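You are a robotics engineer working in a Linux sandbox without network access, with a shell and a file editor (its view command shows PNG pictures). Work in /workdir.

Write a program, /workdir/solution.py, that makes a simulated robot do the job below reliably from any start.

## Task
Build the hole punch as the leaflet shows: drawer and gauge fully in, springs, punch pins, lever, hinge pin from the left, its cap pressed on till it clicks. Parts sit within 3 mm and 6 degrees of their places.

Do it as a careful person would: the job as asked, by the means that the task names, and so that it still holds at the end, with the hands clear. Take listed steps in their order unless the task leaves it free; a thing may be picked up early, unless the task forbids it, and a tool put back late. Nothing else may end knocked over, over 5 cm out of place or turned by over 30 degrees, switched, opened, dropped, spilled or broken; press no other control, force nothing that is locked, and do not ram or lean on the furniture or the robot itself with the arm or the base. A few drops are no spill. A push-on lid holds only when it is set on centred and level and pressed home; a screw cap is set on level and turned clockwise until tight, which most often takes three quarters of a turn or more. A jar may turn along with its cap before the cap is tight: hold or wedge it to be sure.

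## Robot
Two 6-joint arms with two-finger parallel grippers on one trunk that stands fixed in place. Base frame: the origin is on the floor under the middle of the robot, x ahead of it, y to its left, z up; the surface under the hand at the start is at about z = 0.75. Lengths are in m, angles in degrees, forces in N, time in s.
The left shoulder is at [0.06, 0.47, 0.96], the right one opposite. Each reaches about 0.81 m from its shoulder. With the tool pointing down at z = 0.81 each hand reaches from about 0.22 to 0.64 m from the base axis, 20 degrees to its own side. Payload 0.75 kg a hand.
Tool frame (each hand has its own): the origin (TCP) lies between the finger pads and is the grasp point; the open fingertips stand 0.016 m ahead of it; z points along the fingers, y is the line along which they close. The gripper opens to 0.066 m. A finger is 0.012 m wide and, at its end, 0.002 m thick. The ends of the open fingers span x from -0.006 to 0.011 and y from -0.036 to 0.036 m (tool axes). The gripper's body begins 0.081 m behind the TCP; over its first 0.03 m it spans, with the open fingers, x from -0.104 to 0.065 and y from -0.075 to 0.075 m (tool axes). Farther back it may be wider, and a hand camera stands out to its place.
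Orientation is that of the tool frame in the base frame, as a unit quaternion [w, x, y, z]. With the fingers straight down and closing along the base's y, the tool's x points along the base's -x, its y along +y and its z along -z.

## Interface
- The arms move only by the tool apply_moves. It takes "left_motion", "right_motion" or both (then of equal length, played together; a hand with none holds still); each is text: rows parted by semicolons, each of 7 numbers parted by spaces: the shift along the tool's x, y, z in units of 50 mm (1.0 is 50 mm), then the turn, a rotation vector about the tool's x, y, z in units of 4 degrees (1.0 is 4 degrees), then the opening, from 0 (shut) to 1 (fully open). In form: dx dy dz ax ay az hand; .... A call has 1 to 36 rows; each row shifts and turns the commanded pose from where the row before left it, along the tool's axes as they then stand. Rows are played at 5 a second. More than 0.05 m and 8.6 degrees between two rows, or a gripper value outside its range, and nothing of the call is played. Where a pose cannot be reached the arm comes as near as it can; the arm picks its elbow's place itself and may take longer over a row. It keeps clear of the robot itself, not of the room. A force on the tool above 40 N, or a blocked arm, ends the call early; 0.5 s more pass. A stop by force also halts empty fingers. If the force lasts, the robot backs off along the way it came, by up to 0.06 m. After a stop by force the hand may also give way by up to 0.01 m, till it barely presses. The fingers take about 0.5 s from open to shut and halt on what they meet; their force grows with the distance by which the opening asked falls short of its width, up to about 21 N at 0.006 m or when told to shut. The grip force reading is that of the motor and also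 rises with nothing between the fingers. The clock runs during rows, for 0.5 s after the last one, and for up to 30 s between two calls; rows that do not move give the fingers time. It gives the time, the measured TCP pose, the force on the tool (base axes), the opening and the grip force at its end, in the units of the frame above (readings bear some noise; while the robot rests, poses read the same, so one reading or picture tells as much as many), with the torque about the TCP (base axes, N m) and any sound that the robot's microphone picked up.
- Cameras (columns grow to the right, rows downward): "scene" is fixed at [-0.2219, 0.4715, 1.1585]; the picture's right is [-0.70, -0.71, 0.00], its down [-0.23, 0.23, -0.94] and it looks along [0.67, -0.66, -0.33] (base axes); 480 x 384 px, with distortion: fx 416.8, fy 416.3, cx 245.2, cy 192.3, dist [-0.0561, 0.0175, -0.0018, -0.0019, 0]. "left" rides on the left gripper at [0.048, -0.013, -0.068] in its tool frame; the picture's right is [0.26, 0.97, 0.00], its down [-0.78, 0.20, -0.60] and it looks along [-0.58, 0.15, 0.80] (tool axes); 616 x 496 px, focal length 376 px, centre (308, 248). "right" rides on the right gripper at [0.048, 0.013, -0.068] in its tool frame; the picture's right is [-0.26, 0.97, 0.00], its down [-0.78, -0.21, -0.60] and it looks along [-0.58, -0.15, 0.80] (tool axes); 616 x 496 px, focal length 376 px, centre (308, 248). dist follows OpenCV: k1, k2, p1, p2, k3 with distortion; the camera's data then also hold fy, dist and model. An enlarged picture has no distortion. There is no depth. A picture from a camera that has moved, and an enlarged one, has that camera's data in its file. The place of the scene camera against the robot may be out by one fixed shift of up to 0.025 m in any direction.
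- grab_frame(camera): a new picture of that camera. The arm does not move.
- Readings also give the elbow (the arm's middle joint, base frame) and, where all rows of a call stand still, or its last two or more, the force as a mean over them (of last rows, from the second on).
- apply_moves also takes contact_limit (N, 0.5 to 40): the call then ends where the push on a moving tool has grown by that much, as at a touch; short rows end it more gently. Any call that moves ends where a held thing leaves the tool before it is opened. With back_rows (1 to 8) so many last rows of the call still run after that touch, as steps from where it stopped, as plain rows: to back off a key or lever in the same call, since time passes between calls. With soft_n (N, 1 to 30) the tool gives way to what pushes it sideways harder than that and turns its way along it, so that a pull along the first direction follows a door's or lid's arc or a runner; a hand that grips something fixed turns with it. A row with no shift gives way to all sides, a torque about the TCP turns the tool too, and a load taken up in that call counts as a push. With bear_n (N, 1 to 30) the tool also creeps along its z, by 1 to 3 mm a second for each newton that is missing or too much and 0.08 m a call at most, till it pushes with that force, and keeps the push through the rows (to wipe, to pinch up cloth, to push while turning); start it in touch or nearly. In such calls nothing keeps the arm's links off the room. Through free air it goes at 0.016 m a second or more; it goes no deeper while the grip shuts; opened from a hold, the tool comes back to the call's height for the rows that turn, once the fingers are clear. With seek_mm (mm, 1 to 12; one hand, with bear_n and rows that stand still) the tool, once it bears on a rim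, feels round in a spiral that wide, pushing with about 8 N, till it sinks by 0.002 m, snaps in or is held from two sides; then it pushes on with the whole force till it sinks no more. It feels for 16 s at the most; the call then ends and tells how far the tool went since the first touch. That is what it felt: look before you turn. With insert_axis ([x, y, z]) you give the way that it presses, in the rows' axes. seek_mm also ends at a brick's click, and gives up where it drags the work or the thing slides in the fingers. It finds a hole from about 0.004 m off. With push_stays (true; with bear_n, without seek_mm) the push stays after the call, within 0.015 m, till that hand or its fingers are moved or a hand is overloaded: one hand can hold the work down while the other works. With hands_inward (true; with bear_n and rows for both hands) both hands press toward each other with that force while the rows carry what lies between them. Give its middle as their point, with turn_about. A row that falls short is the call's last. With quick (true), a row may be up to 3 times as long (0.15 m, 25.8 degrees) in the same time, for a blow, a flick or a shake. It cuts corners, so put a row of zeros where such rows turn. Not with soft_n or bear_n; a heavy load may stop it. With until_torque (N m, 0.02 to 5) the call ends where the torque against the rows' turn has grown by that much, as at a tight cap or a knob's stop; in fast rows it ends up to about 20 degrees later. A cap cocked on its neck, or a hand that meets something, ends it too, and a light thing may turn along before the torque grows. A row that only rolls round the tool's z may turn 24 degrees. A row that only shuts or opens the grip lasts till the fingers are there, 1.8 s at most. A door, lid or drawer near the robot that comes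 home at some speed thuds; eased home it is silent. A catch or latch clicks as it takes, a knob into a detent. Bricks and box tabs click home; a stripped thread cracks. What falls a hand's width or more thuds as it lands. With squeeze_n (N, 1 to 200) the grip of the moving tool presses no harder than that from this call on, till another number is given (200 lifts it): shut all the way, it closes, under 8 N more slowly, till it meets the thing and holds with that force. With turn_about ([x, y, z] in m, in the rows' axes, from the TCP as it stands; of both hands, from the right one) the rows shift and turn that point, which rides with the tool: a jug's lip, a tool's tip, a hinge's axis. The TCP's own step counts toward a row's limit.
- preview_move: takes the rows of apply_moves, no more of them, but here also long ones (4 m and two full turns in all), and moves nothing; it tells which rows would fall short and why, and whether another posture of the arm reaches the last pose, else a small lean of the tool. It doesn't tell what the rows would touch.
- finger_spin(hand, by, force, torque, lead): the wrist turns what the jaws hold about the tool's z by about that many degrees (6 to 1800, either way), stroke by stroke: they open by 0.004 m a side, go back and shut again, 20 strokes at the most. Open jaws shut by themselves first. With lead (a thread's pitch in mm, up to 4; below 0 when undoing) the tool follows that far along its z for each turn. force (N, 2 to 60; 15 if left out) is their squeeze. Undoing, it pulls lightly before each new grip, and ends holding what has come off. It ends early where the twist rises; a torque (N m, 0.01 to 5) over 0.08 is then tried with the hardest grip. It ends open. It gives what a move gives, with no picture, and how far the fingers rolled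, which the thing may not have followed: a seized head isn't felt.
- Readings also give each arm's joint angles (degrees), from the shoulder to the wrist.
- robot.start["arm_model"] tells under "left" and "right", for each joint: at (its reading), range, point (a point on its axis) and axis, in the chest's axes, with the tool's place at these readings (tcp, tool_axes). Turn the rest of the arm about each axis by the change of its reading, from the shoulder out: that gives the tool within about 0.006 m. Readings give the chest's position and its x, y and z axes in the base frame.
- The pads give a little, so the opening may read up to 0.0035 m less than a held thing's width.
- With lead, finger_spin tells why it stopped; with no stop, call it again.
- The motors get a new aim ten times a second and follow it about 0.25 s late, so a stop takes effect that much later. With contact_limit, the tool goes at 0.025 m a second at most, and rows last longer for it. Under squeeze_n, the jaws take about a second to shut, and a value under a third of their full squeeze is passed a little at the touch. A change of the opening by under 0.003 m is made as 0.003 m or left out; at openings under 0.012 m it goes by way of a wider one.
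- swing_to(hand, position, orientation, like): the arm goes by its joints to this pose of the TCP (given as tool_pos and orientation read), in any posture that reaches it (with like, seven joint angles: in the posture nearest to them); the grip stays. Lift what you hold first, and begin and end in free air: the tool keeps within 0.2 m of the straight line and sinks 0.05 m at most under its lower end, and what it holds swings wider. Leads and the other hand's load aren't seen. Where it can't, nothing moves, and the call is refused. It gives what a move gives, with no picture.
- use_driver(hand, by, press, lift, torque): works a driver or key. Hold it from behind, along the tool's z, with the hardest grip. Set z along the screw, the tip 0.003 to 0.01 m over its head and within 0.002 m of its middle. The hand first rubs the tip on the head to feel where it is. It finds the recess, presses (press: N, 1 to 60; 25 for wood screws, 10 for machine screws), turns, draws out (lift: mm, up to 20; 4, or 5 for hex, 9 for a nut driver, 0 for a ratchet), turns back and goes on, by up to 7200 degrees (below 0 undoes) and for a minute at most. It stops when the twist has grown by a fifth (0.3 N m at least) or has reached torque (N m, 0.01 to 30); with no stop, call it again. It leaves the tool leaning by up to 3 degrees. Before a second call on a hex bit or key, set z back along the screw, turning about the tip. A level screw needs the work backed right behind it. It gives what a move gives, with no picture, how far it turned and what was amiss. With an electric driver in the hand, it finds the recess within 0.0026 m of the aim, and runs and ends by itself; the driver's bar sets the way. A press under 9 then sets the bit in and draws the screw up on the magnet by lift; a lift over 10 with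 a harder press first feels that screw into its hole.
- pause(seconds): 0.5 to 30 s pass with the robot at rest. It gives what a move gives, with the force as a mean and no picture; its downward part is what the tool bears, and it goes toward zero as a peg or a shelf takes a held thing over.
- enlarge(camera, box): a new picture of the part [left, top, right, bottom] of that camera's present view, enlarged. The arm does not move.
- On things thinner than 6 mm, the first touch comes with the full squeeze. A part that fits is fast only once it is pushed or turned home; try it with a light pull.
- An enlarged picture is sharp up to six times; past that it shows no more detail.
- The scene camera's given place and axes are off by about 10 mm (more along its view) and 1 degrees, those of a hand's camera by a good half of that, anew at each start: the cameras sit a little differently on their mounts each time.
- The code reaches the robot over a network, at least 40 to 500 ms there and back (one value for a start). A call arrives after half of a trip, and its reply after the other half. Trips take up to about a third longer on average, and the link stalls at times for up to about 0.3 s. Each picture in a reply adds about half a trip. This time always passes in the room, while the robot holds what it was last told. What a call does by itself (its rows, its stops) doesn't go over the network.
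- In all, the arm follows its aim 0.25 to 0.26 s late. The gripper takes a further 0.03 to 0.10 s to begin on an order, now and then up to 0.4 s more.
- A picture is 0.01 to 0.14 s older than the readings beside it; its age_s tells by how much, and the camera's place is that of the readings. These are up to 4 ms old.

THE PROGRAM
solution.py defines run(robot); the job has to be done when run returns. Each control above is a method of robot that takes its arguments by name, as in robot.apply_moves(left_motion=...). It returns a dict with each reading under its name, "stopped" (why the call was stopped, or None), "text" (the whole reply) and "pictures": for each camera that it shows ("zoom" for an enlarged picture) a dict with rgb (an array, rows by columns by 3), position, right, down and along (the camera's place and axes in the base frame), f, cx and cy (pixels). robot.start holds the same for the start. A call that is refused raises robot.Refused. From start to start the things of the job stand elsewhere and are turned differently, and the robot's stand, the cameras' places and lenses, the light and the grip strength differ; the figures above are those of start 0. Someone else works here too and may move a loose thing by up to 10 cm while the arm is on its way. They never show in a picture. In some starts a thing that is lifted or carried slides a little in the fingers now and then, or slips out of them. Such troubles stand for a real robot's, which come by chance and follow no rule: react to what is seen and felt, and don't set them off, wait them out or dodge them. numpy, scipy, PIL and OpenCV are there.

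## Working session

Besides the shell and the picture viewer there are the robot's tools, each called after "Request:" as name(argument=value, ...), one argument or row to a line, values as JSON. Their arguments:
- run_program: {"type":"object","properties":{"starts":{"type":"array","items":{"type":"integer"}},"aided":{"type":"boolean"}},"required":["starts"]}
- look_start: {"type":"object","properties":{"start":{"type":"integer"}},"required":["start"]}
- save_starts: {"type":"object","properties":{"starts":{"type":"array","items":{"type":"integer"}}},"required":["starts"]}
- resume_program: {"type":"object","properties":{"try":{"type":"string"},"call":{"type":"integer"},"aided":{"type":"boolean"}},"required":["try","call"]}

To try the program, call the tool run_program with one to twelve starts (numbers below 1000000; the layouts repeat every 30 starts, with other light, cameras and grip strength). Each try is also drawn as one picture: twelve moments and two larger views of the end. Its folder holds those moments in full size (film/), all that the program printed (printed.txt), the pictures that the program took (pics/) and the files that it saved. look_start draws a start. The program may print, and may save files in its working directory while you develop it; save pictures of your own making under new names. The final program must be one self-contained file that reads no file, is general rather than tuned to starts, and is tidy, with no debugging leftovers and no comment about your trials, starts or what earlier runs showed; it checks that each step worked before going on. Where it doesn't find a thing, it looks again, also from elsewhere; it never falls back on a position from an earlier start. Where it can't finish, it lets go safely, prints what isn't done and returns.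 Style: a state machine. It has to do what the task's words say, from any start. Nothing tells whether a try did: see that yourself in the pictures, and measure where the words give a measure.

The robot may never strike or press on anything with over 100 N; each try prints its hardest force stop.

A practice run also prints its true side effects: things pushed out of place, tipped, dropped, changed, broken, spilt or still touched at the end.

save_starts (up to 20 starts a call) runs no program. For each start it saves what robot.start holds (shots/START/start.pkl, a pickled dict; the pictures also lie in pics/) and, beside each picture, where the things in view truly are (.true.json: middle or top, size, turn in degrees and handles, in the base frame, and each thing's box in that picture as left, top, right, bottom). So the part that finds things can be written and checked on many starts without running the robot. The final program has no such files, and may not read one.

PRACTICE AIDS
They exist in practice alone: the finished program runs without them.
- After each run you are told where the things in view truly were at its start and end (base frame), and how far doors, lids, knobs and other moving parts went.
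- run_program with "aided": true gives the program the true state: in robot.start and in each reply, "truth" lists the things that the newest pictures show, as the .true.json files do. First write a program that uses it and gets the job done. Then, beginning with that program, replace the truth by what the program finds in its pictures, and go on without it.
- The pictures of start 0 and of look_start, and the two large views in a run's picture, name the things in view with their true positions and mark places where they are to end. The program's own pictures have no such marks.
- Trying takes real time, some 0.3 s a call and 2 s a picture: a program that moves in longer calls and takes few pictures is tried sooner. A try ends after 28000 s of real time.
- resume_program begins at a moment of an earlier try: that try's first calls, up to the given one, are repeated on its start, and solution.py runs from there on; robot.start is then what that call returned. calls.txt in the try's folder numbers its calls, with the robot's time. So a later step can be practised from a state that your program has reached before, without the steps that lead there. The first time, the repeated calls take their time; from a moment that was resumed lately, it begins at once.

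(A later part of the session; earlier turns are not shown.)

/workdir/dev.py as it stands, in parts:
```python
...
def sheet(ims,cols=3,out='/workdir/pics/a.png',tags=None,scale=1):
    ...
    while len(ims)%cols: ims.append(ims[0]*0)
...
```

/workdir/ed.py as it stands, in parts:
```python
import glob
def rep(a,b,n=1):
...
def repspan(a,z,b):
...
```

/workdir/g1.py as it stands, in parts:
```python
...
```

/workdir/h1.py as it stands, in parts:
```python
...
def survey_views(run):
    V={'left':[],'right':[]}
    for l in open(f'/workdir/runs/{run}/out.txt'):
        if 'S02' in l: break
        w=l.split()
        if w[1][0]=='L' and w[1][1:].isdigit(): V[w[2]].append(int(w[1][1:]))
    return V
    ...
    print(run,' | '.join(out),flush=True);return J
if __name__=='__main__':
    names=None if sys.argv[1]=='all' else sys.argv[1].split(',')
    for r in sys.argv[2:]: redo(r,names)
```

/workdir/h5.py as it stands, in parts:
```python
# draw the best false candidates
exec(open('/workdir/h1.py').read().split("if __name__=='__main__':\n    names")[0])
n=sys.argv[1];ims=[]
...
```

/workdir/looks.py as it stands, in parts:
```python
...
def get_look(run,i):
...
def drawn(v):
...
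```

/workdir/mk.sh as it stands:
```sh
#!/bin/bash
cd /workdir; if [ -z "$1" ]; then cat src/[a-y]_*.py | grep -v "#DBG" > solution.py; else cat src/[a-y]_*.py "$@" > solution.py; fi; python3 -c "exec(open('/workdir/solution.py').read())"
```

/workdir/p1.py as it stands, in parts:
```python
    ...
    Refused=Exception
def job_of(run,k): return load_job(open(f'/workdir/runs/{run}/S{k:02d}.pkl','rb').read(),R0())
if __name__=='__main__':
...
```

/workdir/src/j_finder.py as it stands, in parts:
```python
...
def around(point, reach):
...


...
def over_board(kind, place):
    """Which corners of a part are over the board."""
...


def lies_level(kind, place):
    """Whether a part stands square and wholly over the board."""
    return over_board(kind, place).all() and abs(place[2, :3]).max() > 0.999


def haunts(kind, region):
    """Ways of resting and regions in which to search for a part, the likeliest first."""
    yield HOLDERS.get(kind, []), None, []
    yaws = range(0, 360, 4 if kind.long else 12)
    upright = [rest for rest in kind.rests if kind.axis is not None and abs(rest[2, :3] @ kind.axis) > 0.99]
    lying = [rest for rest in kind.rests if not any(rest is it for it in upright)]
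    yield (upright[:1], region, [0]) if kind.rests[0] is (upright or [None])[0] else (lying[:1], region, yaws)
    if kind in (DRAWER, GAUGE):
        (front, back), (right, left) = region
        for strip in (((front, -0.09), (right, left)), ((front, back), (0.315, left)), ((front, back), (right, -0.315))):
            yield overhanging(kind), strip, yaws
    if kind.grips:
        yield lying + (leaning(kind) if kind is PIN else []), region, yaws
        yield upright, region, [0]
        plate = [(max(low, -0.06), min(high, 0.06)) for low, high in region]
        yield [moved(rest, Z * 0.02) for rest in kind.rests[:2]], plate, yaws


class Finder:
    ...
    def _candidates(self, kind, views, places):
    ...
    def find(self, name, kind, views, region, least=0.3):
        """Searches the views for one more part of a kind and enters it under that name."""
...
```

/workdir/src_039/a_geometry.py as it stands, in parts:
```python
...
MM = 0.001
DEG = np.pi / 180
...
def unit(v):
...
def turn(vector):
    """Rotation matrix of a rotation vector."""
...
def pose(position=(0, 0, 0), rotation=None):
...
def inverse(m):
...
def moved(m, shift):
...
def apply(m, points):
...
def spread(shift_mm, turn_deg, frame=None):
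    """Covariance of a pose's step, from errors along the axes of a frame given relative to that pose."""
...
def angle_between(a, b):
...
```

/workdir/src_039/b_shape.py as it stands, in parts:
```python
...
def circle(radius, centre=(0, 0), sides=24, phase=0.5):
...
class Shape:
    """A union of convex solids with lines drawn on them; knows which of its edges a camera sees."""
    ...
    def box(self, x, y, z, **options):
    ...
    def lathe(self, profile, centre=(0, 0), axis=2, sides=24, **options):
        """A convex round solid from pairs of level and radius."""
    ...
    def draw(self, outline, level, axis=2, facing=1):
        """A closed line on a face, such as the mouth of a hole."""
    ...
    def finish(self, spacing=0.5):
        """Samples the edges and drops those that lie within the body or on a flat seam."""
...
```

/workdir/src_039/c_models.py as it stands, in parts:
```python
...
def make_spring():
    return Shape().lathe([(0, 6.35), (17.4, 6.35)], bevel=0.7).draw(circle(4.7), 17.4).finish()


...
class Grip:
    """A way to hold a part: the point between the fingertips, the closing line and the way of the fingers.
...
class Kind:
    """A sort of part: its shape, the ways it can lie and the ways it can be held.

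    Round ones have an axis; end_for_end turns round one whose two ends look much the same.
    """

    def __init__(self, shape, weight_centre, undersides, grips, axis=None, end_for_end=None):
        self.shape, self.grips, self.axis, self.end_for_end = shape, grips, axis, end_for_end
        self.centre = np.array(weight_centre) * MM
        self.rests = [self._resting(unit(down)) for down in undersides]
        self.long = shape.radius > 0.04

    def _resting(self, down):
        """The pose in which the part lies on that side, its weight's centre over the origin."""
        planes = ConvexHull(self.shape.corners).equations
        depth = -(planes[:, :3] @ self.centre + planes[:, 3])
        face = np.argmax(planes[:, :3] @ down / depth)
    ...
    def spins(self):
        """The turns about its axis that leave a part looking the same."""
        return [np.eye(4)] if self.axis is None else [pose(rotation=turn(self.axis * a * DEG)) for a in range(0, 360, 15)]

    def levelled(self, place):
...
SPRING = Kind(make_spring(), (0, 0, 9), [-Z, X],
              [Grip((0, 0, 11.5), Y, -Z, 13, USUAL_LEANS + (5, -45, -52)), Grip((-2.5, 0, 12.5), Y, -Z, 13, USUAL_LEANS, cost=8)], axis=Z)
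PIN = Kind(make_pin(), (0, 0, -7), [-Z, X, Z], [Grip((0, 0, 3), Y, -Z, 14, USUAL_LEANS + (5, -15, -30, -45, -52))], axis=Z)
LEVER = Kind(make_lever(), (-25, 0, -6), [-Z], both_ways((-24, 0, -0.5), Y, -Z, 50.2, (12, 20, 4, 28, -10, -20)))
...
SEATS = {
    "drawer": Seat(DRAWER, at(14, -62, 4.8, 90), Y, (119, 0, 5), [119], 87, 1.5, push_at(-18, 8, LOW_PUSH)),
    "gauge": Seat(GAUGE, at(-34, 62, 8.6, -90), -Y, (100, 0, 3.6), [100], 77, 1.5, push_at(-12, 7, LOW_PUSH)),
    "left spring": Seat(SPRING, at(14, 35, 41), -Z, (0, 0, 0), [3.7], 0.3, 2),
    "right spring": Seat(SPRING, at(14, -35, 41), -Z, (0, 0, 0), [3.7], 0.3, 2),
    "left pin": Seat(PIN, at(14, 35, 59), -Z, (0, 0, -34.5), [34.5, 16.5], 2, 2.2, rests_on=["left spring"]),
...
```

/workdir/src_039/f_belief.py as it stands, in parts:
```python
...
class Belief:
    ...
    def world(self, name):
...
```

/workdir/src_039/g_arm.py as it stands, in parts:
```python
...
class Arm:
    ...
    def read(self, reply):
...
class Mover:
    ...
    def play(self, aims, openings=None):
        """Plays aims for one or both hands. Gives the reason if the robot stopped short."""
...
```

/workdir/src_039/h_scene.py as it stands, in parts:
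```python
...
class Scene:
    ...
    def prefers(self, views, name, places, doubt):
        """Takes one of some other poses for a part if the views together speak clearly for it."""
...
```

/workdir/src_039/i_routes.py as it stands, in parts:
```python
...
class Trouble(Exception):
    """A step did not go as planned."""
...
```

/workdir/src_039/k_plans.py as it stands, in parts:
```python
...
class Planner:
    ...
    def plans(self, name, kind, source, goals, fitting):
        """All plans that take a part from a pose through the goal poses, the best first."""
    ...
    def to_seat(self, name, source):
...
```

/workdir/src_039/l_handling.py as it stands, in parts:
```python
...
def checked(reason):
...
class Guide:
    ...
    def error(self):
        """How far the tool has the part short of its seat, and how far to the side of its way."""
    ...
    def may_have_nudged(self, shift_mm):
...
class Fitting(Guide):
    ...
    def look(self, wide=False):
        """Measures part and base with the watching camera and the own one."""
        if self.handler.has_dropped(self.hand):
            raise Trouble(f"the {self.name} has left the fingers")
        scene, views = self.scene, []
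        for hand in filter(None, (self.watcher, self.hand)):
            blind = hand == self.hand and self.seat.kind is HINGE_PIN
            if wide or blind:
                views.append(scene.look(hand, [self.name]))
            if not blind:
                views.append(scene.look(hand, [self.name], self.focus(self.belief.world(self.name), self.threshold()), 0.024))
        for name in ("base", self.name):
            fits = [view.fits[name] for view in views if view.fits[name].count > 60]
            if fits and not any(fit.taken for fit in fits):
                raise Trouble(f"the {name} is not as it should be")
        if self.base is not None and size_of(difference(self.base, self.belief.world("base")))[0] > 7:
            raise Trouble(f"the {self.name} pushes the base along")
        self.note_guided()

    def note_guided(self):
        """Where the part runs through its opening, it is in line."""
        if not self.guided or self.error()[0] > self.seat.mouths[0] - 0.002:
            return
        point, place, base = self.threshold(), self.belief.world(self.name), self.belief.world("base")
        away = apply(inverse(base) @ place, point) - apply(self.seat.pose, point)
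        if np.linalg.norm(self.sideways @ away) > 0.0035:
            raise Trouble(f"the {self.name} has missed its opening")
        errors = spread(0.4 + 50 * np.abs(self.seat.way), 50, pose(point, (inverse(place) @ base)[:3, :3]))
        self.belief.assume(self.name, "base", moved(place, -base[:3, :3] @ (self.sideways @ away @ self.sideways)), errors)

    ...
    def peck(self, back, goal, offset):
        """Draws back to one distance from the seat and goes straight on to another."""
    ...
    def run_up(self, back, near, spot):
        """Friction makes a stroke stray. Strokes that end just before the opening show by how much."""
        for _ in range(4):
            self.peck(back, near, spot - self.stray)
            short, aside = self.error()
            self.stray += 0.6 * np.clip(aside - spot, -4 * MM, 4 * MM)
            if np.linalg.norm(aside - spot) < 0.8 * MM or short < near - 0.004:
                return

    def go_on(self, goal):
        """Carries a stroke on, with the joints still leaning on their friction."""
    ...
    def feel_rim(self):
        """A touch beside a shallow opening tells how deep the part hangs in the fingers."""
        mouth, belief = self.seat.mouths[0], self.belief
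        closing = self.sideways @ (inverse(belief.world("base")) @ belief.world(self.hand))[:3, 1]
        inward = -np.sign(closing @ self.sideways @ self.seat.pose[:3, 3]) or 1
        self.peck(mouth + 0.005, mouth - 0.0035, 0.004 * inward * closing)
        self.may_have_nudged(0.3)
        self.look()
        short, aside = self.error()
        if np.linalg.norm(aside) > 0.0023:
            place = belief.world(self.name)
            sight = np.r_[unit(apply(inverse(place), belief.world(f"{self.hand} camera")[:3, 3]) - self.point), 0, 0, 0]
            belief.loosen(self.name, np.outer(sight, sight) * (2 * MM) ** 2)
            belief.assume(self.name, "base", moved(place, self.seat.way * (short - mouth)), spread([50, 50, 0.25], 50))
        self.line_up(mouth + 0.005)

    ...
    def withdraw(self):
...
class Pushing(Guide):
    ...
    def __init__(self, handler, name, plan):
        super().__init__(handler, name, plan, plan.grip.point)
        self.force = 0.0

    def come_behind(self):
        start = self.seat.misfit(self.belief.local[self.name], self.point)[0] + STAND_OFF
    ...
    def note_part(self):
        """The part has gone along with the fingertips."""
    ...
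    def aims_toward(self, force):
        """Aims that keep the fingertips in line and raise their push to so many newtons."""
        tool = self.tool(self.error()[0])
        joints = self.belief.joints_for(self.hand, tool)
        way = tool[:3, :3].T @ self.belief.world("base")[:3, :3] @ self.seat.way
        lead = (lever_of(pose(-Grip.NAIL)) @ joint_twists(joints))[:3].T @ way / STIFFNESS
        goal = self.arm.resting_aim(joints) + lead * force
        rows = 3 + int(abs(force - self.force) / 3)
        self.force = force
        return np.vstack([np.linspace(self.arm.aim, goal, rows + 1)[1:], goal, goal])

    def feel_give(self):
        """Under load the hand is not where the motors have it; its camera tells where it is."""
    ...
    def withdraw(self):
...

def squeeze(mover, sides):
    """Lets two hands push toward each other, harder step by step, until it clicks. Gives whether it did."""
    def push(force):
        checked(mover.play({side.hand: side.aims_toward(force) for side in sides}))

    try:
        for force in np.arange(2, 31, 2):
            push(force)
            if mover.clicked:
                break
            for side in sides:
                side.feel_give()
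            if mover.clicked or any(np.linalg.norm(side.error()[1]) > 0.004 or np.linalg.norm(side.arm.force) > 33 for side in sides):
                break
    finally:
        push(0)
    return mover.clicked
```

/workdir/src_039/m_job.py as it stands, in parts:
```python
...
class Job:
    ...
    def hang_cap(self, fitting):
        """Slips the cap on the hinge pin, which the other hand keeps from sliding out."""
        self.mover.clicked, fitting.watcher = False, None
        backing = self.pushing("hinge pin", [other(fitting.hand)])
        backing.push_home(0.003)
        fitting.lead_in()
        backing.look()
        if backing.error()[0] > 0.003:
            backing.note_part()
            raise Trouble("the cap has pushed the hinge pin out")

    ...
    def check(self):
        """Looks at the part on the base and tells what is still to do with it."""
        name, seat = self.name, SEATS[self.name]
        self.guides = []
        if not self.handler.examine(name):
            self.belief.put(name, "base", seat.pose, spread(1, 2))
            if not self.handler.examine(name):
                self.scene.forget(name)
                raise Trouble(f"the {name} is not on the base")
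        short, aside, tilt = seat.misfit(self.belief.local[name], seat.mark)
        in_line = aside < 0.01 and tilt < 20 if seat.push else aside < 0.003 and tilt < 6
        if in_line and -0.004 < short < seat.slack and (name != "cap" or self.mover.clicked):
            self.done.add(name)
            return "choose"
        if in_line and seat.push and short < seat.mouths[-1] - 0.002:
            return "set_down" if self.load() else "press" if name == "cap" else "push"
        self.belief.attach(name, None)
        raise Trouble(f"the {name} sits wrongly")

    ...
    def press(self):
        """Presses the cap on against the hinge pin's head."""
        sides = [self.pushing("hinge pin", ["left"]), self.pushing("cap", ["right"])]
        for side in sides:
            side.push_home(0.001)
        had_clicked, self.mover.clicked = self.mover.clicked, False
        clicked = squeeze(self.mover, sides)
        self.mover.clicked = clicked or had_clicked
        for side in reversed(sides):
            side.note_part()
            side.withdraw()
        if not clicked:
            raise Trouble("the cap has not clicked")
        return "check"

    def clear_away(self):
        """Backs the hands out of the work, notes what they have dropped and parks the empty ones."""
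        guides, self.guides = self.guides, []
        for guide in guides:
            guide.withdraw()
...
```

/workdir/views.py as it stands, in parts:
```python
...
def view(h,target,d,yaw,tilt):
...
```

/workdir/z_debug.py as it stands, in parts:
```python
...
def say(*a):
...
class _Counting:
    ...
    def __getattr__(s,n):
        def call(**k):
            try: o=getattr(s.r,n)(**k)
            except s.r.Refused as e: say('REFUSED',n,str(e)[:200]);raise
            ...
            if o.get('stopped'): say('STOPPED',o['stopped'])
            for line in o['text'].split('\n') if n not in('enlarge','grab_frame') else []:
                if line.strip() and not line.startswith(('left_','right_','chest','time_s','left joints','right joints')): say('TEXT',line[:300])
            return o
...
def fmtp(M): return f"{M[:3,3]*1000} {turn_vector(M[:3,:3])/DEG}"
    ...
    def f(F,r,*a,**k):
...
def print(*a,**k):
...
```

```bash
cd /workdir && cat src/k_plans.py; grep -E "====|find|PRINT" runs/039_start95/out.txt | tail -32 | cut -c1-140 | head -16
```

```text
# ---------------------------------------------------------------- choosing hand and grip

HOVER, STAND_OFF = 0.04, 0.012


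class Plan:
    """Which hand takes a part, how it holds it, and how the part is spun about its axis at each end."""

    def __init__(self, hand, grip, lean, cost):
        self.hand, self.grip, self.lean, self.cost = hand, grip, lean, cost
        self.hold = grip.tool(lean)
        self.pick_spin = self.place_spin = self.opening = self.release = None


class Planner:
    """Weighs grips for reach and room, at the pick and at the goal."""

    def __init__(self, scene):
        self.scene, self.belief = scene, scene.belief

    def _options(self, plan, name, kind, poses, gaps, picking):
        """The cheapest spin, with the widest opening, at which the hand fits at all the part's poses."""
        spins = kind.spins()
        tools = np.array([[place @ spin @ plan.hold for place in poses] for spin in spins])
        joints = self.belief.joints_for(plan.hand, tools)
        margin = joint_margin(joints).min(1)
        stretch = np.maximum(0, 60 - joints[..., 2].min(1) / DEG)
        costs = 60 / np.maximum(margin, 1) + np.abs(joints[..., 3]).max(1) / DEG / 30 + stretch ** 2 / 25
        slant = np.abs(tools[:, 0, 2, 1])
        usable = (margin > 4) & (tools[:, 0, 2, 2] < (-0.48 if plan.grip.width else -0.1)) & (slant < (0.2 if picking else 0.05))
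        best = None
        for k in sorted(np.flatnonzero(usable), key=lambda k: costs[k] + 30 * slant[k]):
            if best is not None and costs[k] > best[0]:
                break
            for rank, gap in enumerate(gaps):
                room = min(self.scene.clearance(plan.hand, moved(tool, Z * 2.8 * MM * picking), gap, but=[name], within=0.008)
                           for tool in tools[k])
                if room > 0.3 * MM:
                    cost = costs[k] + 30 * slant[k] + 3 * rank + (0.008 - room) / MM + 25 * (room < 1.5 * MM)
                    best = (cost, spins[k], gap) if best is None or cost < best[0] else best
                    break
        return best

    def plans(self, name, kind, source, goals, fitting):
        """All plans that take a part from a pose through the goal poses, the best first."""
        found = []
        for hand, grip in itertools.product(HANDS, kind.grips):
            for rank, lean in enumerate(grip.leans if grip.for_fitting or not fitting else ()):
                plan = Plan(hand, grip, lean, grip.cost + 2.5 * rank)
                pick = self._options(plan, name, kind, [source, moved(source, Z * HOVER)], grip.width + np.array([0.016, 0.009]), True)
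                place = pick and self._options(plan, name, kind, goals, grip.width + np.array([0.008, 0.005]), not fitting)
                if place:
                    plan.cost += pick[0] + place[0]
                    (plan.pick_spin, plan.opening), (plan.place_spin, plan.release) = pick[1:], place[1:]
                    found.append(plan)
        return sorted(found, key=lambda plan: plan.cost)

    def to_seat(self, name, source):
        seat, base = SEATS[name], self.belief.world("base")
        goals = [base @ seat.short(distance) for distance in (seat.let_go, seat.mouths[0] + STAND_OFF)]
        return self.plans(name, seat.kind, source, goals, True)

    def to_push(self, name, hands):
        """The best plan for shut fingertips that follow a part into its seat."""
        seat, found = SEATS[name], []
        start = seat.misfit(self.belief.local[name], seat.push.point)[0] + STAND_OFF
        way = [self.belief.world("base") @ seat.short(distance) for distance in np.linspace(0, start, 5)]
        for hand, (rank, lean) in itertools.product(hands, enumerate(seat.push.leans)):
            plan = Plan(hand, seat.push, lean, 4 * rank)
            place = self._options(plan, name, seat.kind, way, [0.0], False)
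            if place:
                plan.cost, plan.place_spin = plan.cost + place[0], place[1]
                found.append(plan)
        return min(found, key=lambda plan: plan.cost, default=None)

    def free_spots(self, name):
        """Poses in which a part can lie on the board, well away from other things."""
        kind, things = SEATS[name].kind, self.scene.things([None, name])
        for yaw, x, y in itertools.product(range(0, 360, 30), (-0.1, -0.07, -0.03, 0.02), np.arange(-0.24, 0.25, 0.03)):
            spot = pose([x, y, 0], turn(Z * yaw * DEG)) @ kind.rests[0]
            corners = apply(spot, kind.shape.corners)
            on_board = corners[:, 0].min() > -0.115 and np.abs(corners[:, 1]).max() < 0.34
            on_mat = ((np.abs(corners[:, 0]) < 0.08) & (np.abs(corners[:, 1]) < 0.09)).any()
            if on_board and not on_mat and BOARD.gap_to(kind.shape, moved(spot, Z * 0.004), 0.004) > 0.002:
                room = min(shape.gap_to(kind.shape, inverse(place) @ spot) for shape, place in things)
                if room > 0.015:
                    yield spot, room

    def stopover(self, name):
        """A free spot on the board from which the part can be taken to its seat, and the plan to get it there."""
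        kind, source, choices = SEATS[name].kind, self.belief.world(name), []
        if not self.plans(name, kind, source, [source], False):
            return None
        for spot, room in self.free_spots(name):
            ease = max(joint_margin(self.belief.joints_for(hand, spot @ kind.grips[0].tool(20))) for hand in HANDS)
            if ease > 6:
                choices.append((np.linalg.norm(spot[:2, 3] - self.belief.world("stand")[:2, 3]) - room - min(ease, 25) / 500, spot))
        found = []
        for count, (_, spot) in enumerate(sorted(choices, key=lambda choice: choice[0])):
            if count > (60 if found else 400):
                break
            first = self.plans(name, kind, source, [spot, moved(spot, Z * HOVER)], False)
            second = first and self.to_seat(name, spot)
            if second:
                found.append((first[0].cost + second[0].cost, spot, first[0]))
        return min(found, key=lambda entry: entry[0])[1:] if found else None

    def resting_spot(self, name, plan):
        """A near spot where a held part can be laid down, and taken up again for its seat."""
        here, kind = self.belief.world(name), SEATS[name].kind
        spots = sorted((spot for spot, _ in self.free_spots(name)), key=lambda spot: size_of(difference(here, spot)) @ np.ones(2))
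        for choosy, spot in itertools.product((True, False), spots):
            place = self._options(plan, name, kind, [spot, moved(spot, Z * HOVER)], plan.grip.width + np.array([0.008, 0.005]), True)
            if place and (not choosy or self.to_seat(name, spot)):
                _, plan.place_spin, plan.release = place
                return spot
        raise Trouble(f"there is no room to lay the {name} down")


[425] ==== S30 locate right spring ('right', 20) cpu 144 t 823.3
[431] find right spring False merit None cpu 152
[437] find right spring False merit 0.1310069805532882 cpu 163
[445] find right spring False merit -0.0321184525373772 cpu 175
[447] find right spring False merit None cpu 201
[447] PRINT Trouble in locate: the right spring is nowhere to be seen
[447] ==== S31 recover right spring ('right', 20) cpu 201 t 909.2
[454] ==== S32 choose right spring ('right', 20) cpu 202 t 959.7
[454] ==== S33 locate right spring ('right', 20) cpu 202 t 959.7
[460] find right spring False merit None cpu 210
[468] find right spring False merit None cpu 221
[476] find right spring False merit 0.01978785190758095 cpu 233
[478] find right spring False merit 0.12623832043369757 cpu 259
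[478] PRINT Trouble in locate: the right spring is nowhere to be seen
[478] ==== S34 recover right spring ('right', 20) cpu 259 t 1051.3
[485] ==== S35 choose right spring ('right', 20) cpu 259 t 1102.2
```

```bash
cd /workdir && cat > e20.py <<'EOF'
from ed import *
rep('''    return Shape().lathe([(0, 6.35), (17.4, 6.35)], bevel=0.7).draw(circle(4.7), 17.4).finish()
''','''    """An open coil: seen from any one side it is one turn shorter than it stands."""
    s = Shape().lathe([(1.4, 6.3), (16.6, 6.3)], bevel=0.7).draw(circle(4.9), 16.6)
    return s.box((-0.1, 0.1), (-0.1, 0.1), (0, 18), edges=False).finish()
''')
rep('''        plate = [(max(low, -0.06), min(high, 0.06)) for low, high in region]
        yield [moved(rest, Z * 0.02) for rest in kind.rests[:2]], plate, yaws
''','''        plate = [(max(low, -0.06), min(high, 0.06)) for low, high in region]
        yield [moved(rest, Z * height) for rest in kind.rests[:2] for height in (0.02, 0.042)], plate, yaws
''')
rep('''    """Whether a part stands square and wholly over the board."""
    return over_board(kind, place).all() and abs(place[2, :3]).max() > 0.999
''','''    """Whether a part stands square and wholly on the board."""
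    return over_board(kind, place).all() and abs(place[2, :3]).max() > 0.999 and place[2, 3] < 0.04
''')
# both cameras have to agree
rep('''        for name in ("base", self.name):
            fits = [view''','''        if any(view.fits[self.name].count > 40 and not view.fits[self.name].taken for view in views):
            self.reconcile(views)
        for name in ("base", self.name):
            fits = [view''')
rep('''    def note_guided(self):''','''    def reconcile(self, views):
        """One camera can misjudge the part's distance, so that the other misses it. Both together tell."""
        place = self.belief.world(self.name)
        sight = unit(place[:3, 3] - views[-1].camera[:3, 3])
        places = [moved(place, sight * distance * MM) for distance in (-5, -2.5, 0, 2.5, 5)]
        self.scene.prefers(views, self.name, places, spread(1.5, 3, inverse(self.belief.local[self.name]) @ pose(Grip.PINCH)))

    def note_guided(self):''')
rep('''        self.peck(mouth + 0.005, mouth - 0.0035, 0.004 * inward * closing)
        self.may_have_nudged(0.3)
''','''        self.run_up(mouth + 0.007, mouth + 0.003, 0.004 * inward * closing)
        self.go_on(mouth - 0.0035)
''')
# pressing
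rep('''        self.force = 0.0

''','''        self.force, self.drift = 0.0, np.zeros(2)

''')
rep('''        tool = self.tool(self.error()[0])
        joints = self.belief''','''        short, aside = self.error()
        self.drift = np.clip(self.drift + 0.6 * (aside - np.clip(aside, -MM, MM)), -6 * MM, 6 * MM) * (force > 0)
        tool = self.tool(short, -self.drift)
        joints = self.belief''')
rep('''goal, rows + 1)[1:], goal, goal])''','''goal, rows + 1)[1:], goal, goal, goal, goal - lead * min(force, 1.5)])''')
repspan('''def squeeze(mover, sides):''',None,'''def squeeze(mover, sides):
    """Lets two hands push toward each other, harder step by step, until it clicks. Gives whether they held out till then."""
    def push(force):
        checked(mover.play({side.hand: side.aims_toward(force) for side in sides}))

    try:
        for force in np.arange(2, 25, 2):
            push(force)
            for side in [] if mover.clicked else sides:
                side.feel_give()
            if mover.clicked or min(np.linalg.norm(side.arm.force) for side in sides) > 32:
                break
            if any(np.linalg.norm(side.error()[1]) > 0.005 for side in sides):
                return False
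    finally:
        push(0)
    return True

''')
rep('''        had_clicked, self.mover.clicked = self.mover.clicked, False
        clicked = squeeze(self.mover, sides)
        self.mover.clicked = clicked or had_clicked
        for side in reversed(sides):
            side.note_part()
            side.withdraw()
        if not clicked:
            raise Trouble("the cap has not clicked")
        return "check"
''','''        had_clicked, self.mover.clicked = self.mover.clicked, False
        self.pushes["cap"] += squeeze(self.mover, sides)
        self.mover.clicked = self.mover.clicked or had_clicked
        for side in reversed(sides):
            side.note_part()
            side.withdraw()
        if not self.cap_is_fast():
            raise Trouble("the cap has not clicked")
        return "check"

    def cap_is_fast(self):
        """A click can go unheard; three presses harder than any push fit needs stand in for it."""
        return self.mover.clicked or self.pushes["cap"] >= 3
''')
rep('''(name != "cap" or self.mover.clicked)''','''(name != "cap" or self.cap_is_fast())''')
rep('''        self.mover.clicked, fitting.watcher = False, None
''','''        self.mover.clicked, self.pushes["cap"], fitting.watcher = False, 0, None
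''')
rep('''            for line in o['text'].split('\\n') if n not in('enlarge','grab_frame') else []:''','''            if n in('enlarge','grab_frame') and (DBG['calls']<8 or any(w in o['text'] for w in('heard','snap','click','thud'))): say('PICTEXT',o['text'][:300].replace('\\n',' / '))
            for line in o['text'].split('\\n') if n not in('enlarge','grab_frame') else []:''')
EOF
python3 e20.py; ./mk.sh z_debug.py; cat p1.py | head -20; cat > h6.py <<'EOF'
exec(open('/workdir/h1.py').read().split("if __name__=='__main__':\n    names")[0])
run,k,n=sys.argv[1],int(sys.argv[2]),sys.argv[3];J=job_of(run,k);S=J.scene;kind=SEATS[n].kind
L=[];on=False
for l in open(f'runs/{run}/out.txt'):
    if '====' in l: on=f'S{k:02d}' in l
    w=l.split()
    if on and w[1][0]=='L' and w[1][1:].isdigit(): L.append(int(w[1][1:]))
    if on and w[1]=='find': break
print(L);views=[get_look(run,i) for i in L];reg=around(S.lost_at[n][-1],0.13)
for j,found in enumerate(J.finder._candidates(kind,views,haunts(kind,reg))):
    print(j,[(round(float(f.score),2),round(float(f.support),2),(apply(f.pose,kind.centre)*1000).round().tolist(),round(angle_between(f.pose[:3,2],Z))) for f in sorted(found,key=lambda f:-f.score)[:3]])
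if J.finder.find(n,kind,views,reg,0.2):
    P=J.belief.world(n);print(fmtp(P),P[:3,2])
    for Q in (P,P@pose([0,0,.018],turn(X*np.pi))):
        J.belief.local[n]=Q;print([(p.hand,p.lean,round(p.cost)) for p in J.planner.to_seat(n,Q)],[(p.hand,p.lean,round(p.cost)) for p in J.planner.plans(n,kind,Q,[Q],False)])
    for v in views: v.d['things'][n]=P;v.d['fits'].append(n)
sheet([drawn(v) for v in views],3,scale=0.75)
EOF
python3 h6.py 039_start95 30 "right spring"
```

```text
exec(open('/workdir/dev.py').read());exec(open('/workdir/z_debug.py').read())
def say(*a): pass
class R0:
    Refused=Exception
def job_of(run,k): return load_job(open(f'/workdir/runs/{run}/S{k:02d}.pkl','rb').read(),R0())
if __name__=='__main__':
    J=job_of('019_start0',2);B=J.belief;P=J.planner;S=J.scene
    for n,seat in SEATS.items():
        t=time.time();pl=P.to_seat(n,seat,B.world(n));print(n,[(p.hand,p.lean,round(float(p.cost))) for p in pl[:4]],round(time.time()-t,1))
        if not pl:
            r=P.stopover(n,seat,B.world(n));print('  stop',r and (fmtp(r[0]),r[1].hand,r[1].lean),round(time.time()-t,1))
        B.put(n,'base',seat.pose,spread(1,1))
        if seat.push:
            p=P.to_push(n,seat,seat.let_go);print('  push',p and (p.hand,p.lean,p.cost))
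            for lean in (30,50,70):
              if n in('cap','hinge pin'):
                T=B.world('base')@seat.pose@seat.push.tool(lean);q=B.joints_for(p.hand,T);Jt=(lever_of(pose(-Grip.NAIL))@joint_twists(q))[:3];Jw=T[:3,:3]@Jt
                print('    ',lean,q/DEG,'lead deg@25N',Jw.T@seat.way*25/STIFFNESS/DEG,'C mm/N',Jw@(Jw.T@seat.way/STIFFNESS)*1000)
[197, 198, 199]
0 []
1 []
2 []
3 []
4 [(0.33, 0.6, [28.0, 42.0, 48.0], 89), (0.26, 0.6, [27.0, 42.0, 48.0], 89), (0.12, 0.52, [29.0, 46.0, 47.0], 89)]
[18.92 40.04 48.03] [-10.61  88.62  10.78] [0.97 0.24 0.02]
[('right', -52, 71)] []
[('right', -45, 34), ('right', -52, 62)] [('right', -45, 61), ('right', -52, 89)]
```

View /workdir/pics/a.png

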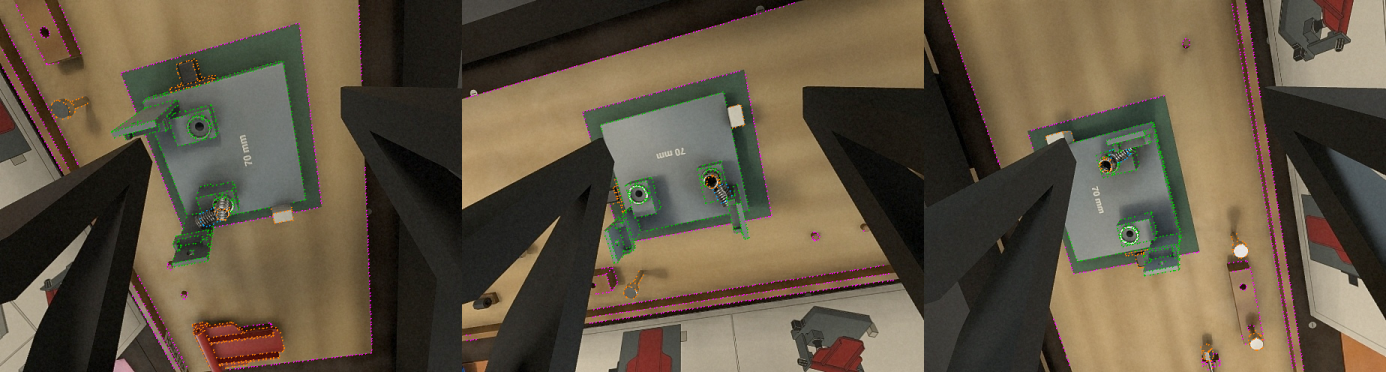

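```bash
cd /workdir && cat > e21.py <<'EOF'
from ed import *
rep(""".draw(circle(4.9), 16.6)
""",""".draw(circle(4.9), 16.6).draw(circle(4.9), 1.4, facing=-1)
""")
rep('''    Round ones have an axis; end_for_end turns round one whose two ends look much the same.
    """

    def __init__(self, shape, weight_centre, undersides, grips, axis=None, end_for_end=None):
        self.shape, self.grips, self.axis, self.end_for_end = shape, grips, axis, end_for_end
''','''    Round ones have an axis. end_for_end turns round one whose two ends look much the same, reversal one whose ends are the same.
    """

    def __init__(self, shape, weight_centre, undersides, grips, axis=None, end_for_end=None, reversal=None):
        self.shape, self.grips, self.axis, self.end_for_end, self.reversal = shape, grips, axis, end_for_end, reversal
''')
rep('''        """The turns about its axis that leave a part looking the same."""
        return [np.eye(4)] if self.axis is None else [pose(rotation=turn(self.axis * a * DEG)) for a in range(0, 360, 15)]
''','''        """The turns that leave a part as it was."""
        spins = [np.eye(4)] if self.axis is None else [pose(rotation=turn(self.axis * a * DEG)) for a in range(0, 360, 15)]
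        return spins if self.reversal is None else spins + [self.reversal @ spin for spin in spins]
''')
rep("USUAL_LEANS, cost=8)], axis=Z)","USUAL_LEANS, cost=8)],\n              axis=Z, reversal=pose(Z * 0.018, turn(X * np.pi)))")
EOF
python3 e21.py; ./mk.sh z_debug.py; awk '/==== S.* pick gauge/{c++} c>=1' runs/039_start51/out.txt | cut -c1-165 | sed 's/ rot \[.*//' | head -42; python3 g1.py 039_start51 'insert (gauge|.*spring)' | cut -c1-700
```

```text
[89] ==== S09 pick gauge ('left', 20) cpu 46 t 188.4
[91] L36 left z1.0 board:0.93/179(1.0,0.3d) base:0.79/403(0.4,0.1d) gauge:0.97/46(1.0,0.2d)
[92] L37 left z1.0 board:0.93/181(0.1,0.0d) base:0.79/410(0.1,0.0d) gauge:0.97/47(0.2,0.1d)
[92] prefers gauge False
[94] L38 left z1.0 board:0.91/177(0.4,0.1d) base:0.78/348(0.2,0.1d) gauge:0.96/92(1.7,0.5d)
[103] L39 left z1.0 board:0.93/84(0.3,0.1d) base:0.68/130(0.1,0.0d) gauge:0.96/144(0.9,0.3d)
[103] picked gauge left 20 gap 10.1 slip [-0.85  0.32 -1.15 -0.12  0.13  0.07]
[103] ==== S10 insert gauge ('left', 20) cpu 47 t 217.0
[105] L40 left z1.0 board:0.94/269(0.7,0.2d) base:0.79/234(0.1,0.1d)
[106] watch right True [131.3  -14.33 275.31]
[107] L41 right z1.0 board:0.93/191(0.9,0.1d) base:0.74/490(0.2,0.0d)
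[109] L42 right z1.0 board:0.91/182(0.2,0.0d) base:0.75/490(0.1,0.0d) gauge:0.73/29(2.8,1.0d)
[110] L43 right z5.0 board:0.95/88(0.2,0.1d) base:0.74/305(0.0,0.0d) gauge:0.85/122(0.8,1.5d)
[111] L44 left z1.0 board:0.80/143(1.2,0.2d) base:0.65/141(0.2,0.1d) gauge:0.81/146(0.6,0.8d)
[112] L45 left z2.2 board:0.80/32(0.2,0.1d) base:0.62/79(0.1,0.1d) gauge:0.77/139(0.2,0.3d)
[112]    F l look short 115.4 aside [-0.5  0.9]
[113]    F l slide 106.0 short 107.2 aside [-1.3 -1.1]
[114] L46 right z5.0 board:0.97/97(0.1,0.0d) base:0.72/416(0.2,0.0d) gauge:0.88/131(0.8,0.3d)
[115] L47 left z2.2 board:0.85/60(0.1,0.1d) base:0.58/65(0.1,0.0d) gauge:0.73/142(0.1,0.1d)
[115]    F l look short 107.5 aside [-0.7 -1.7]
[116]    F l slide 106.0 short 105.5 aside [ 0.2 -0.5]
[117] L48 right z5.0 board:0.97/93(0.1,0.0d) base:0.71/439(0.1,0.0d) gauge:0.86/119(0.4,0.2d)
[118] L49 left z2.2 board:0.85/75(0.1,0.0d) base:0.70/53(0.4,0.0d) gauge:0.73/142(0.1,0.1d)
[118]    F l look short 106.5 aside [-0.6 -0.2]
[119]    F l peck 102.0 short 103.5 aside [-0.9 -1.3]
[120]    F l peck 102.0 short 103.3 aside [-0.5 -0.3]
[121]    F l go_on 95.5 short 97.0 aside [ 0.3 -0.8]
[122] L50 right z5.0 board:0.99/93(0.1,0.0d) base:0.72/490(0.2,0.0d) gauge:0.87/81(0.4,0.1d)
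[123] L51 left z2.1 board:0.87/138(0.3,0.1d) base:0.65/44(0.5,0.0d) gauge:0.88/130(2.2,1.8d)
[123]    F l look short 96.7 aside [ 1.6 -3.5]
[123] PRINT Trouble in insert: the gauge has missed its opening
[123] ==== S11 recover gauge ('left', 20) cpu 50 t 244.0
[129] L52 right z1.0 board:0.95/490(0.6,0.1d) base:0.80/443(0.3,0.0d)
[130] ==== S12 choose gauge ('left', 20) cpu 50 t 268.4
[130] ==== S13 insert gauge ('left', 20) cpu 50 t 268.4
[132] L53 left z1.0 board:0.90/318(0.6,0.2d) base:0.81/262(0.4,0.1d)
[133] watch right True [131.83 -14.14 273.49]
[134] L54 right z1.0 board:0.92/191(0.9,0.1d) base:0.74/490(0.2,0.1d)
[136] L55 right z1.0 board:0.91/189(0.2,0.0d) base:0.73/490(0.1,0.0d) gauge:0.81/33(1.8,0.9d)
[137] L56 right z5.0 board:0.96/94(0.2,0.1d) base:0.75/294(0.0,0.0d) gauge:0.89/146(0.9,0.2d)
[138] L57 left z1.0 board:0.81/163(1.0,0.2d) base:0.64/132(0.6,0.1d) gauge:0.82/146(0.2,0.2d)
[139] L58 left z2.2 board:0.83/44(0.2,0.1d) base:0.67/62(0.1,0.1d) gauge:0.78/144(0.4,0.3d)
51 g('l  L115.4(-0.5,0.9) L107.5(-0.7,-1.7) L106.5(-0.6,-0.2) P103.5(-0.9,-1.3) P103.3(-0.5,-0.3) G97.0(0.3,-0.8) L96.7(1.6,-3.5) Trouble in insert: the gauge has missed its opening
51 g('l  L114.6(-1.6,0.8) L108.6(0.0,-0.0) L105.7(1.6,0.1) P102.6(0.0,-0.9) P102.4(-0.2,0.2) G96.5(0.4,-1.2) L96.7(0.2,-0.9) L76.6(0.3,-0.8)
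51 lspr  L16.7(0.5,0.5) P5.3(0.7,3.1) L5.1(0.9,3.4) L7.4(-0.2,-0.4) P6.0(-0.8,0.3) P6.5(0.5,0.1) G1.2(1.3,-0.4) L0.2(1.0,-0.9)
51 rspr  L14.9(4.9,4.0) Trouble in insert: the robot stopped: refused: row 1 steps farther than a row can; nothing moved
51 rspr  L15.5(0.0,-0.2) P4.1(3.8,-2.6) L4.4(3.7,-2.4) L7.6(0.4,1.7) P5.0(1.4,0.7) P5.1(-0.1,0.0) G2.2(0.4,-0.3) G2.0(0.9,-0.1) L1.4(1.2,0.5)
51 rspr  L18.5(0.3,-2.0) P4.1(3.1,-4.2) L4.3(3.2,-4.3) L10.9(-1.8,1.3) L8.7(-0.2,1.4) P5.7(0.7,0.4) P6.6(0.3,-1.8) P6.1(-0.5,-0.8) P6.2(-0.1,-0.5) G0.9(0.1,-0.4) L0.9(-0.0,-0.3)
```

```bash
cd /workdir && awk '/==== S.* pick right spring/{c++} c>=1' runs/039_start51/out.txt | cut -c1-165 | sed 's/ rot \[.*//' | awk '/==== S.* pick right spring/{c++} c<=2' | grep -v -E "slide|peck" | head -72
```

```text
[218] ==== S22 pick right spring ('right', 28) cpu 66 t 417.6
[221] L101 right z1.0 board:0.86/243(0.8,0.2d) right spring:0.74/54(0.2,0.3d)
[222] L102 right z3.1 board:0.65/184(0.2,0.1d) right spring:0.67/152(0.3,0.8d)
[224] L103 right z2.8 board:0.61/186(0.2,0.1d) right spring:0.65/151(0.2,0.6d)
[230] L104 right z2.6 board:0.60/198(0.1,0.1d) right spring:0.67/160(0.9,3.6d)
[230] picked right spring right 28 gap 11.3 slip [ 0.53 -0.33 -2.07 -1.36 -3.24  0.69]
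[230] ==== S23 insert right spring ('right', 28) cpu 67 t 446.0
[233] L105 right z1.0 board:0.94/247(1.0,0.2d) base:0.80/271(0.6,0.1d)
[234] watch left True [109.39 189.93 166.16]
[235] L106 left z1.0 board:0.96/365(0.7,0.1d) base:0.72/490(0.6,0.1d)
[237] L107 left z1.0 board:0.95/360(0.1,0.0d) base:0.73/490(0.2,0.0d) right spring:0.78/8!(0.0,0.0d)
[238] L108 left z5.0 board:1.00/94(0.0,0.0d) base:0.70/490(0.1,0.0d) right spring:0.80/37(1.6,1.2d)
[239] L109 right z1.0 board:0.97/122(0.6,0.1d) base:0.77/391(0.5,0.1d) right spring:0.49/66(0.1,0.2d)
[240] L110 right z1.7 board:0.95/68(0.0,0.0d) base:0.77/490(0.2,0.1d) right spring:0.66/96(4.4,22.3d)
[240]    F r look short 14.9 aside [4.9 4. ]
[240] REFUSED apply_moves row 1 steps farther than a row can; nothing moved
[241] PRINT Trouble in insert: the robot stopped: refused: row 1 steps farther than a row can; nothing moved
[241] ==== S24 recover right spring ('right', 28) cpu 69 t 468.6
[247] L111 left z1.0 board:0.98/349(0.9,0.2d) base:0.80/380(0.3,0.1d)
[248] ==== S25 choose right spring ('right', 28) cpu 70 t 496.1
[248] ==== S26 insert right spring ('right', 28) cpu 70 t 496.1
[250] L112 right z1.0 board:0.95/208(0.8,0.2d) base:0.83/308(0.4,0.1d)
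[251] watch left True [109.26 189.98 167.15]
[252] L113 left z1.0 board:0.96/366(0.8,0.1d) base:0.71/490(0.6,0.1d)
[254] L114 left z1.0 board:0.95/362(0.1,0.0d) base:0.71/490(0.2,0.0d) right spring:0.25/9!(0.0,0.0d)
[255] L115 left z5.0 board:1.00/91(0.0,0.0d) base:0.70/490(0.1,0.0d) right spring:0.35/46!(0.0,0.0d)
[256] L116 right z1.0 board:0.92/190(0.3,0.0d) base:0.81/427(0.2,0.1d) right spring:0.61/62(0.7,0.2d)
[257] L117 right z1.8 board:0.99/61(0.0,0.0d) base:0.76/490(0.1,0.0d) right spring:0.58/106(0.3,0.4d)
[257]    F r look short 15.5 aside [ 0.  -0.2]
[259] L118 left z5.0 board:1.00/41(0.0,0.0d) base:0.65/490(0.2,0.0d) right spring:0.46/51(0.4,0.1d)
[260] L119 right z1.8 board:0.99/51(0.1,0.0d) base:0.75/486(0.0,0.1d) right spring:0.58/108(0.0,0.3d)
[260]    F r look short 4.4 aside [ 3.7 -2.4]
[262] L120 left z5.0 board:1.00/45(0.0,0.0d) base:0.68/490(0.5,0.0d) right spring:0.28/50!(0.0,0.0d)
[263] L121 right z1.8 board:0.97/54(0.1,0.0d) base:0.77/490(0.5,0.1d) right spring:0.56/106(0.0,0.1d)
[263]    F r look short 7.6 aside [0.4 1.7]
[263]    rim done 7.6 [0.4 1.7]
[266]    F r go_on 0.3 short 2.2 aside [ 0.4 -0.3]
[267]    F r go_on -0.8 short 2.0 aside [ 0.9 -0.1]
[268] L122 left z5.0 board:1.00/42(0.0,0.0d) base:0.67/490(0.2,0.0d) right spring:0.45/21(0.6,0.0d)
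[269] L123 right z1.8 board:0.99/45(0.1,0.0d) base:0.76/490(0.5,0.1d) right spring:0.55/85(0.0,0.1d)
[269]    F r look short 1.4 aside [1.2 0.5]
[271] ==== S27 check right spring ('right', 28) cpu 73 t 534.8
[272] L124 right z1.0 board:0.96/242(0.0,0.1d) base:0.83/447(0.2,0.1d) right spring:0.60/45(1.3,1.9d)
[273] L125 right z3.6 board:0.98/8!(0.0,0.0d) base:0.71/490(0.1,0.1d) right spring:0.43/142(0.8,0.6d)
[274] L126 left z1.0 board:0.95/365(0.1,0.0d) base:0.73/490(0.2,0.0d) right spring:0.38/23!(0.0,0.0d)
[275] L127 left z5.0 board:1.00/47(0.0,0.0d) base:0.68/490(0.0,0.0d) right spring:0.28/100!(0.0,0.0d)
[277] watch right True [-143.62   29.22  135.8 ]
[278] L128 right z1.0 board:0.89/319(0.4,0.1d) base:0.83/433(0.2,0.0d) right spring:0.62/32(0.3,0.1d)
[279] L129 right z5.0 board:0.87/352(0.1,0.0d) base:0.77/490(0.1,0.1d) right spring:0.41/140(0.1,0.2d)
[281] watch left True [-90.22 100.1  137.43]
[282] L130 left z1.0 board:0.91/291(0.3,0.1d) base:0.82/490(0.5,0.0d) right spring:0.53/29(0.0,0.0d)
[283] L131 left z5.0 board:0.94/223(0.1,0.0d) base:0.76/490(0.3,0.1d) right spring:0.39/141!(0.0,0.0d)
[283] prefers right spring True
[283] examine right spring True [-0.89  3.19 50.13]
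[283] PRINT Trouble in check: the right spring sits wrongly
[283] ==== S28 recover right spring ('right', 28) cpu 79 t 555.9
[286] L132 left z1.0 board:0.99/354(0.6,0.2d) base:0.79/377(0.2,0.1d)
[287] ==== S29 choose right spring ('right', 28) cpu 80 t 577.4
[287] ==== S30 pick right spring ('right', 20) cpu 81 t 577.4
[289] L133 right z1.0 board:0.90/376(0.9,0.1d) base:0.80/471(0.2,0.1d) right spring:0.69/51(0.2,0.6d)
[290] L134 right z3.8 base:0.81/444(0.1,0.0d) right spring:0.58/175(0.3,0.3d)
[292] L135 right z3.2 base:0.80/461(0.0,0.0d) right spring:0.58/193(0.3,0.3d)
[301] L136 right z2.7 board:0.99/7!(0.0,0.0d) base:0.15/203!(0.0,0.0d) right spring:0.54/168(0.7,1.1d)
[301] picked right spring right 20 gap 11.7 slip [ 1.36  0.07  0.07  0.49 -0.88  0.4 ]
[301] ==== S31 insert right spring ('right', 20) cpu 84 t 603.8
[303] L137 right z1.0 board:0.90/220(0.4,0.1d) base:0.79/330(9.0,1.8d)
[304] watch left True [122.1  177.96 163.2 ]
[305] L138 left z1.0 board:0.94/297(0.7,0.1d) base:0.74/367(0.6,0.0d)
[307] L139 left z1.0 board:0.93/294(0.1,0.0d) base:0.74/363(0.0,0.0d) right spring:0.82/8!(0.0,0.0d)
[308] L140 left z4.7 board:1.00/95(0.0,0.0d) base:0.67/490(0.1,0.0d) right spring:0.78/30(1.2,1.1d)
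[309] L141 right z1.0 board:0.96/96(0.4,0.0d) base:0.79/405(0.7,0.1d) right spring:0.52/68(0.1,0.3d)
[310] L142 right z1.7 board:0.97/62(0.0,0.0d) base:0.74/490(0.3,0.1d) right spring:0.59/103(0.1,0.2d)
```

```bash
cd /workdir && awk '/==== S.* pick cap/{c++} c>=1' runs/039_start50/out.txt | cut -c1-150 | sed 's/ rot \[.*//' | grep -v -E "slide|peck|look" | head -42; echo; awk '/==== S.* pick left spring/{c++} c>=1' runs/039_start78/out.txt | cut -c1-150 | head -16
```

```text
[536] ==== S53 pick cap ('right', 20) cpu 167 t 1121.6
[538] L253 right z1.0 board:0.90/490(0.5,0.2d) base:0.75/246(0.1,0.1d) cap:0.90/92(0.6,0.6d)
[539] L254 right z2.9 board:0.81/90(0.3,0.1d) cap:0.86/246(0.1,0.7d)
[539] prefers cap False
[541] L255 right z2.5 board:0.74/91(0.5,0.1d) cap:0.85/277(0.4,0.3d)
[547] L256 right z2.3 board:0.84/120(0.6,0.3d) cap:0.77/244(0.4,0.5d)
[547] picked cap right 20 gap 11.6 slip [-0.63 -0.17  0.33 -0.17  0.06 -0.34]
[547] ==== S54 insert cap ('right', 20) cpu 168 t 1146.8
[549] L257 right z1.0 board:0.87/303(0.6,0.1d) base:0.81/322(0.2,0.0d)
[550] watch left True [-141.49   72.02  202.02]
[551] L258 left z1.0 board:0.86/309(0.5,0.0d) base:0.76/207(0.1,0.0d)
[553] L259 left z1.0 board:0.86/276(0.1,0.0d) base:0.77/210(0.1,0.0d) cap:0.60/22(1.4,0.3d)
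[554] L260 left z5.0 board:0.94/380(0.2,0.1d) base:0.61/178(0.2,0.0d) cap:0.86/98(0.3,0.2d)
[555] L261 right z1.0 board:0.87/310(0.5,0.1d) base:0.85/333(0.2,0.0d) cap:0.76/109(0.0,0.2d)
[556] L262 right z1.4 board:0.85/190(0.0,0.0d) base:0.84/307(0.1,0.0d) cap:0.77/161(0.0,0.1d)
[558] L263 left z1.0 board:0.85/171(0.4,0.1d) base:0.85/94(0.2,0.0d)
[561] L264 left z1.0 board:0.84/168(0.3,0.0d) base:0.83/97(0.4,0.1d)
[561] pushed hinge pin left 80 -0.3 base [1.06 0.04 0.52] [ 0.03  0.12 -0.23]
[563] L265 right z1.4 board:0.90/135(0.4,0.0d) base:0.84/328(0.2,0.1d) cap:0.76/161(0.0,0.1d)
[567]    F r go_on 7.5 short 6.5 aside [1. 0.]
[568] L266 right z1.4 board:0.95/106(0.1,0.0d) base:0.80/376(0.2,0.2d) cap:0.77/161(0.0,0.0d)
[570] L267 right z1.4 board:0.96/106(0.2,0.1d) base:0.73/409(0.2,0.1d) cap:0.79/161(0.0,0.0d)
[571] L268 left z1.0 board:0.86/165(0.1,0.0d) base:0.83/98(0.2,0.1d)
[573] ==== S55 check cap ('right', 20) cpu 171 t 1195.2
[574] L269 right z1.0 board:0.94/224(0.1,0.0d) base:0.75/296(0.5,0.0d) cap:0.89/101(1.4,2.0d)
[575] L270 right z2.7 board:1.00/64(0.0,0.0d) base:0.71/490(0.2,0.1d) cap:0.88/253(0.2,0.2d)
[576] L271 left z1.0 board:0.85/168(0.1,0.0d) base:0.81/97(0.2,0.0d)
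[577] L272 left z5.0 base:0.92/55(0.2,0.0d)
[579] watch right True [ -11.73 -123.58  249.65]
[580] L273 right z1.0 board:0.93/490(0.4,0.0d) base:0.76/316(0.2,0.1d) cap:0.65/54(0.6,0.1d)
[581] L274 right z5.0 board:0.94/53(0.0,0.0d) base:0.67/490(0.2,0.1d) cap:0.79/262(0.2,0.6d)
[581] examine cap True [1.78 1.03 0.97]
[581] check cap press [1.78 1.03 0.97] [-1.78 -0.38 -0.7 ] [-1.15 -0.96 -0.1 ] base [ 1.06 -0.28  0.52] [ 0.03  0.13 -0.53]
[581] ==== S56 press cap ('right', 20) cpu 172 t 1207.1
[583] L275 left z1.0 board:0.85/160(0.3,0.1d) base:0.73/97(0.2,0.1d)
[588] L276 left z1.0 board:0.86/165(0.2,0.0d) base:0.81/96(0.1,0.1d)
[588] pushed hinge pin left 80 -0.0 base [ 1.1  -0.34  0.53] [ 0.04  0.13 -0.59]
[590] L277 right z1.0 board:0.81/133(0.2,0.0d) base:0.83/83(0.7,0.1d)
[594] L278 right z1.0 board:0.80/124(0.1,0.0d) base:0.84/77(0.4,0.2d)
[594] pushed cap right 80 0.6 base [ 1.49 -0.66  0.53] [ 0.04  0.13 -0.88]
[594]    force left 2
[594]    force right 2

[162] ==== S15 pick left spring ('left', 20) cpu 97 t 359.4
[164] L70 left z1.0 board:0.92/373(0.3,0.2d) left spring:0.15/50!(0.0,0.0d)
[165] L71 left z3.3 board:0.86/158(0.2,0.1d) left spring:0.07/162!(0.0,0.0d)
[165] PRINT Trouble in pick: the left spring is not where it was
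[165] ==== S16 recover left spring ('left', 20) cpu 98 t 364.5
[169] L72 left z1.0 board:0.93/417(0.5,0.3d) base:0.81/396(0.1,0.0d)
[170] ==== S17 choose left spring ('left', 20) cpu 98 t 388.8
[170] ==== S18 locate left spring ('left', 20) cpu 98 t 388.8
[172] L73 left z1.0 board:0.94/478(0.7,0.1d) base:0.79/304(0.2,0.1d)
[174] L74 left z1.0 board:0.96/455(0.3,0.0d) base:0.70/339(0.1,0.0d)
[176] L75 left z1.0 board:0.92/459(1.1,0.1d) base:0.64/27(0.0,0.0d)
[176] find left spring [133.91 259.37  -0.08] [-0.29  0.24  0.2 ] merit 1.270377262837553 cpu 100
[176] ==== S19 choose left spring ('left', 20) cpu 100 t 400.8
[176] ==== S20 pick left spring ('left', 20) cpu 100 t 400.8
[178] L76 left z1.0 board:0.88/344(0.2,0.1d) left spring:0.63/50(2.6,0.4d)
[179] L77 left z3.2 board:0.82/143(0.2,0.0d) left spring:0.68/155(1.8,0.8d)
```

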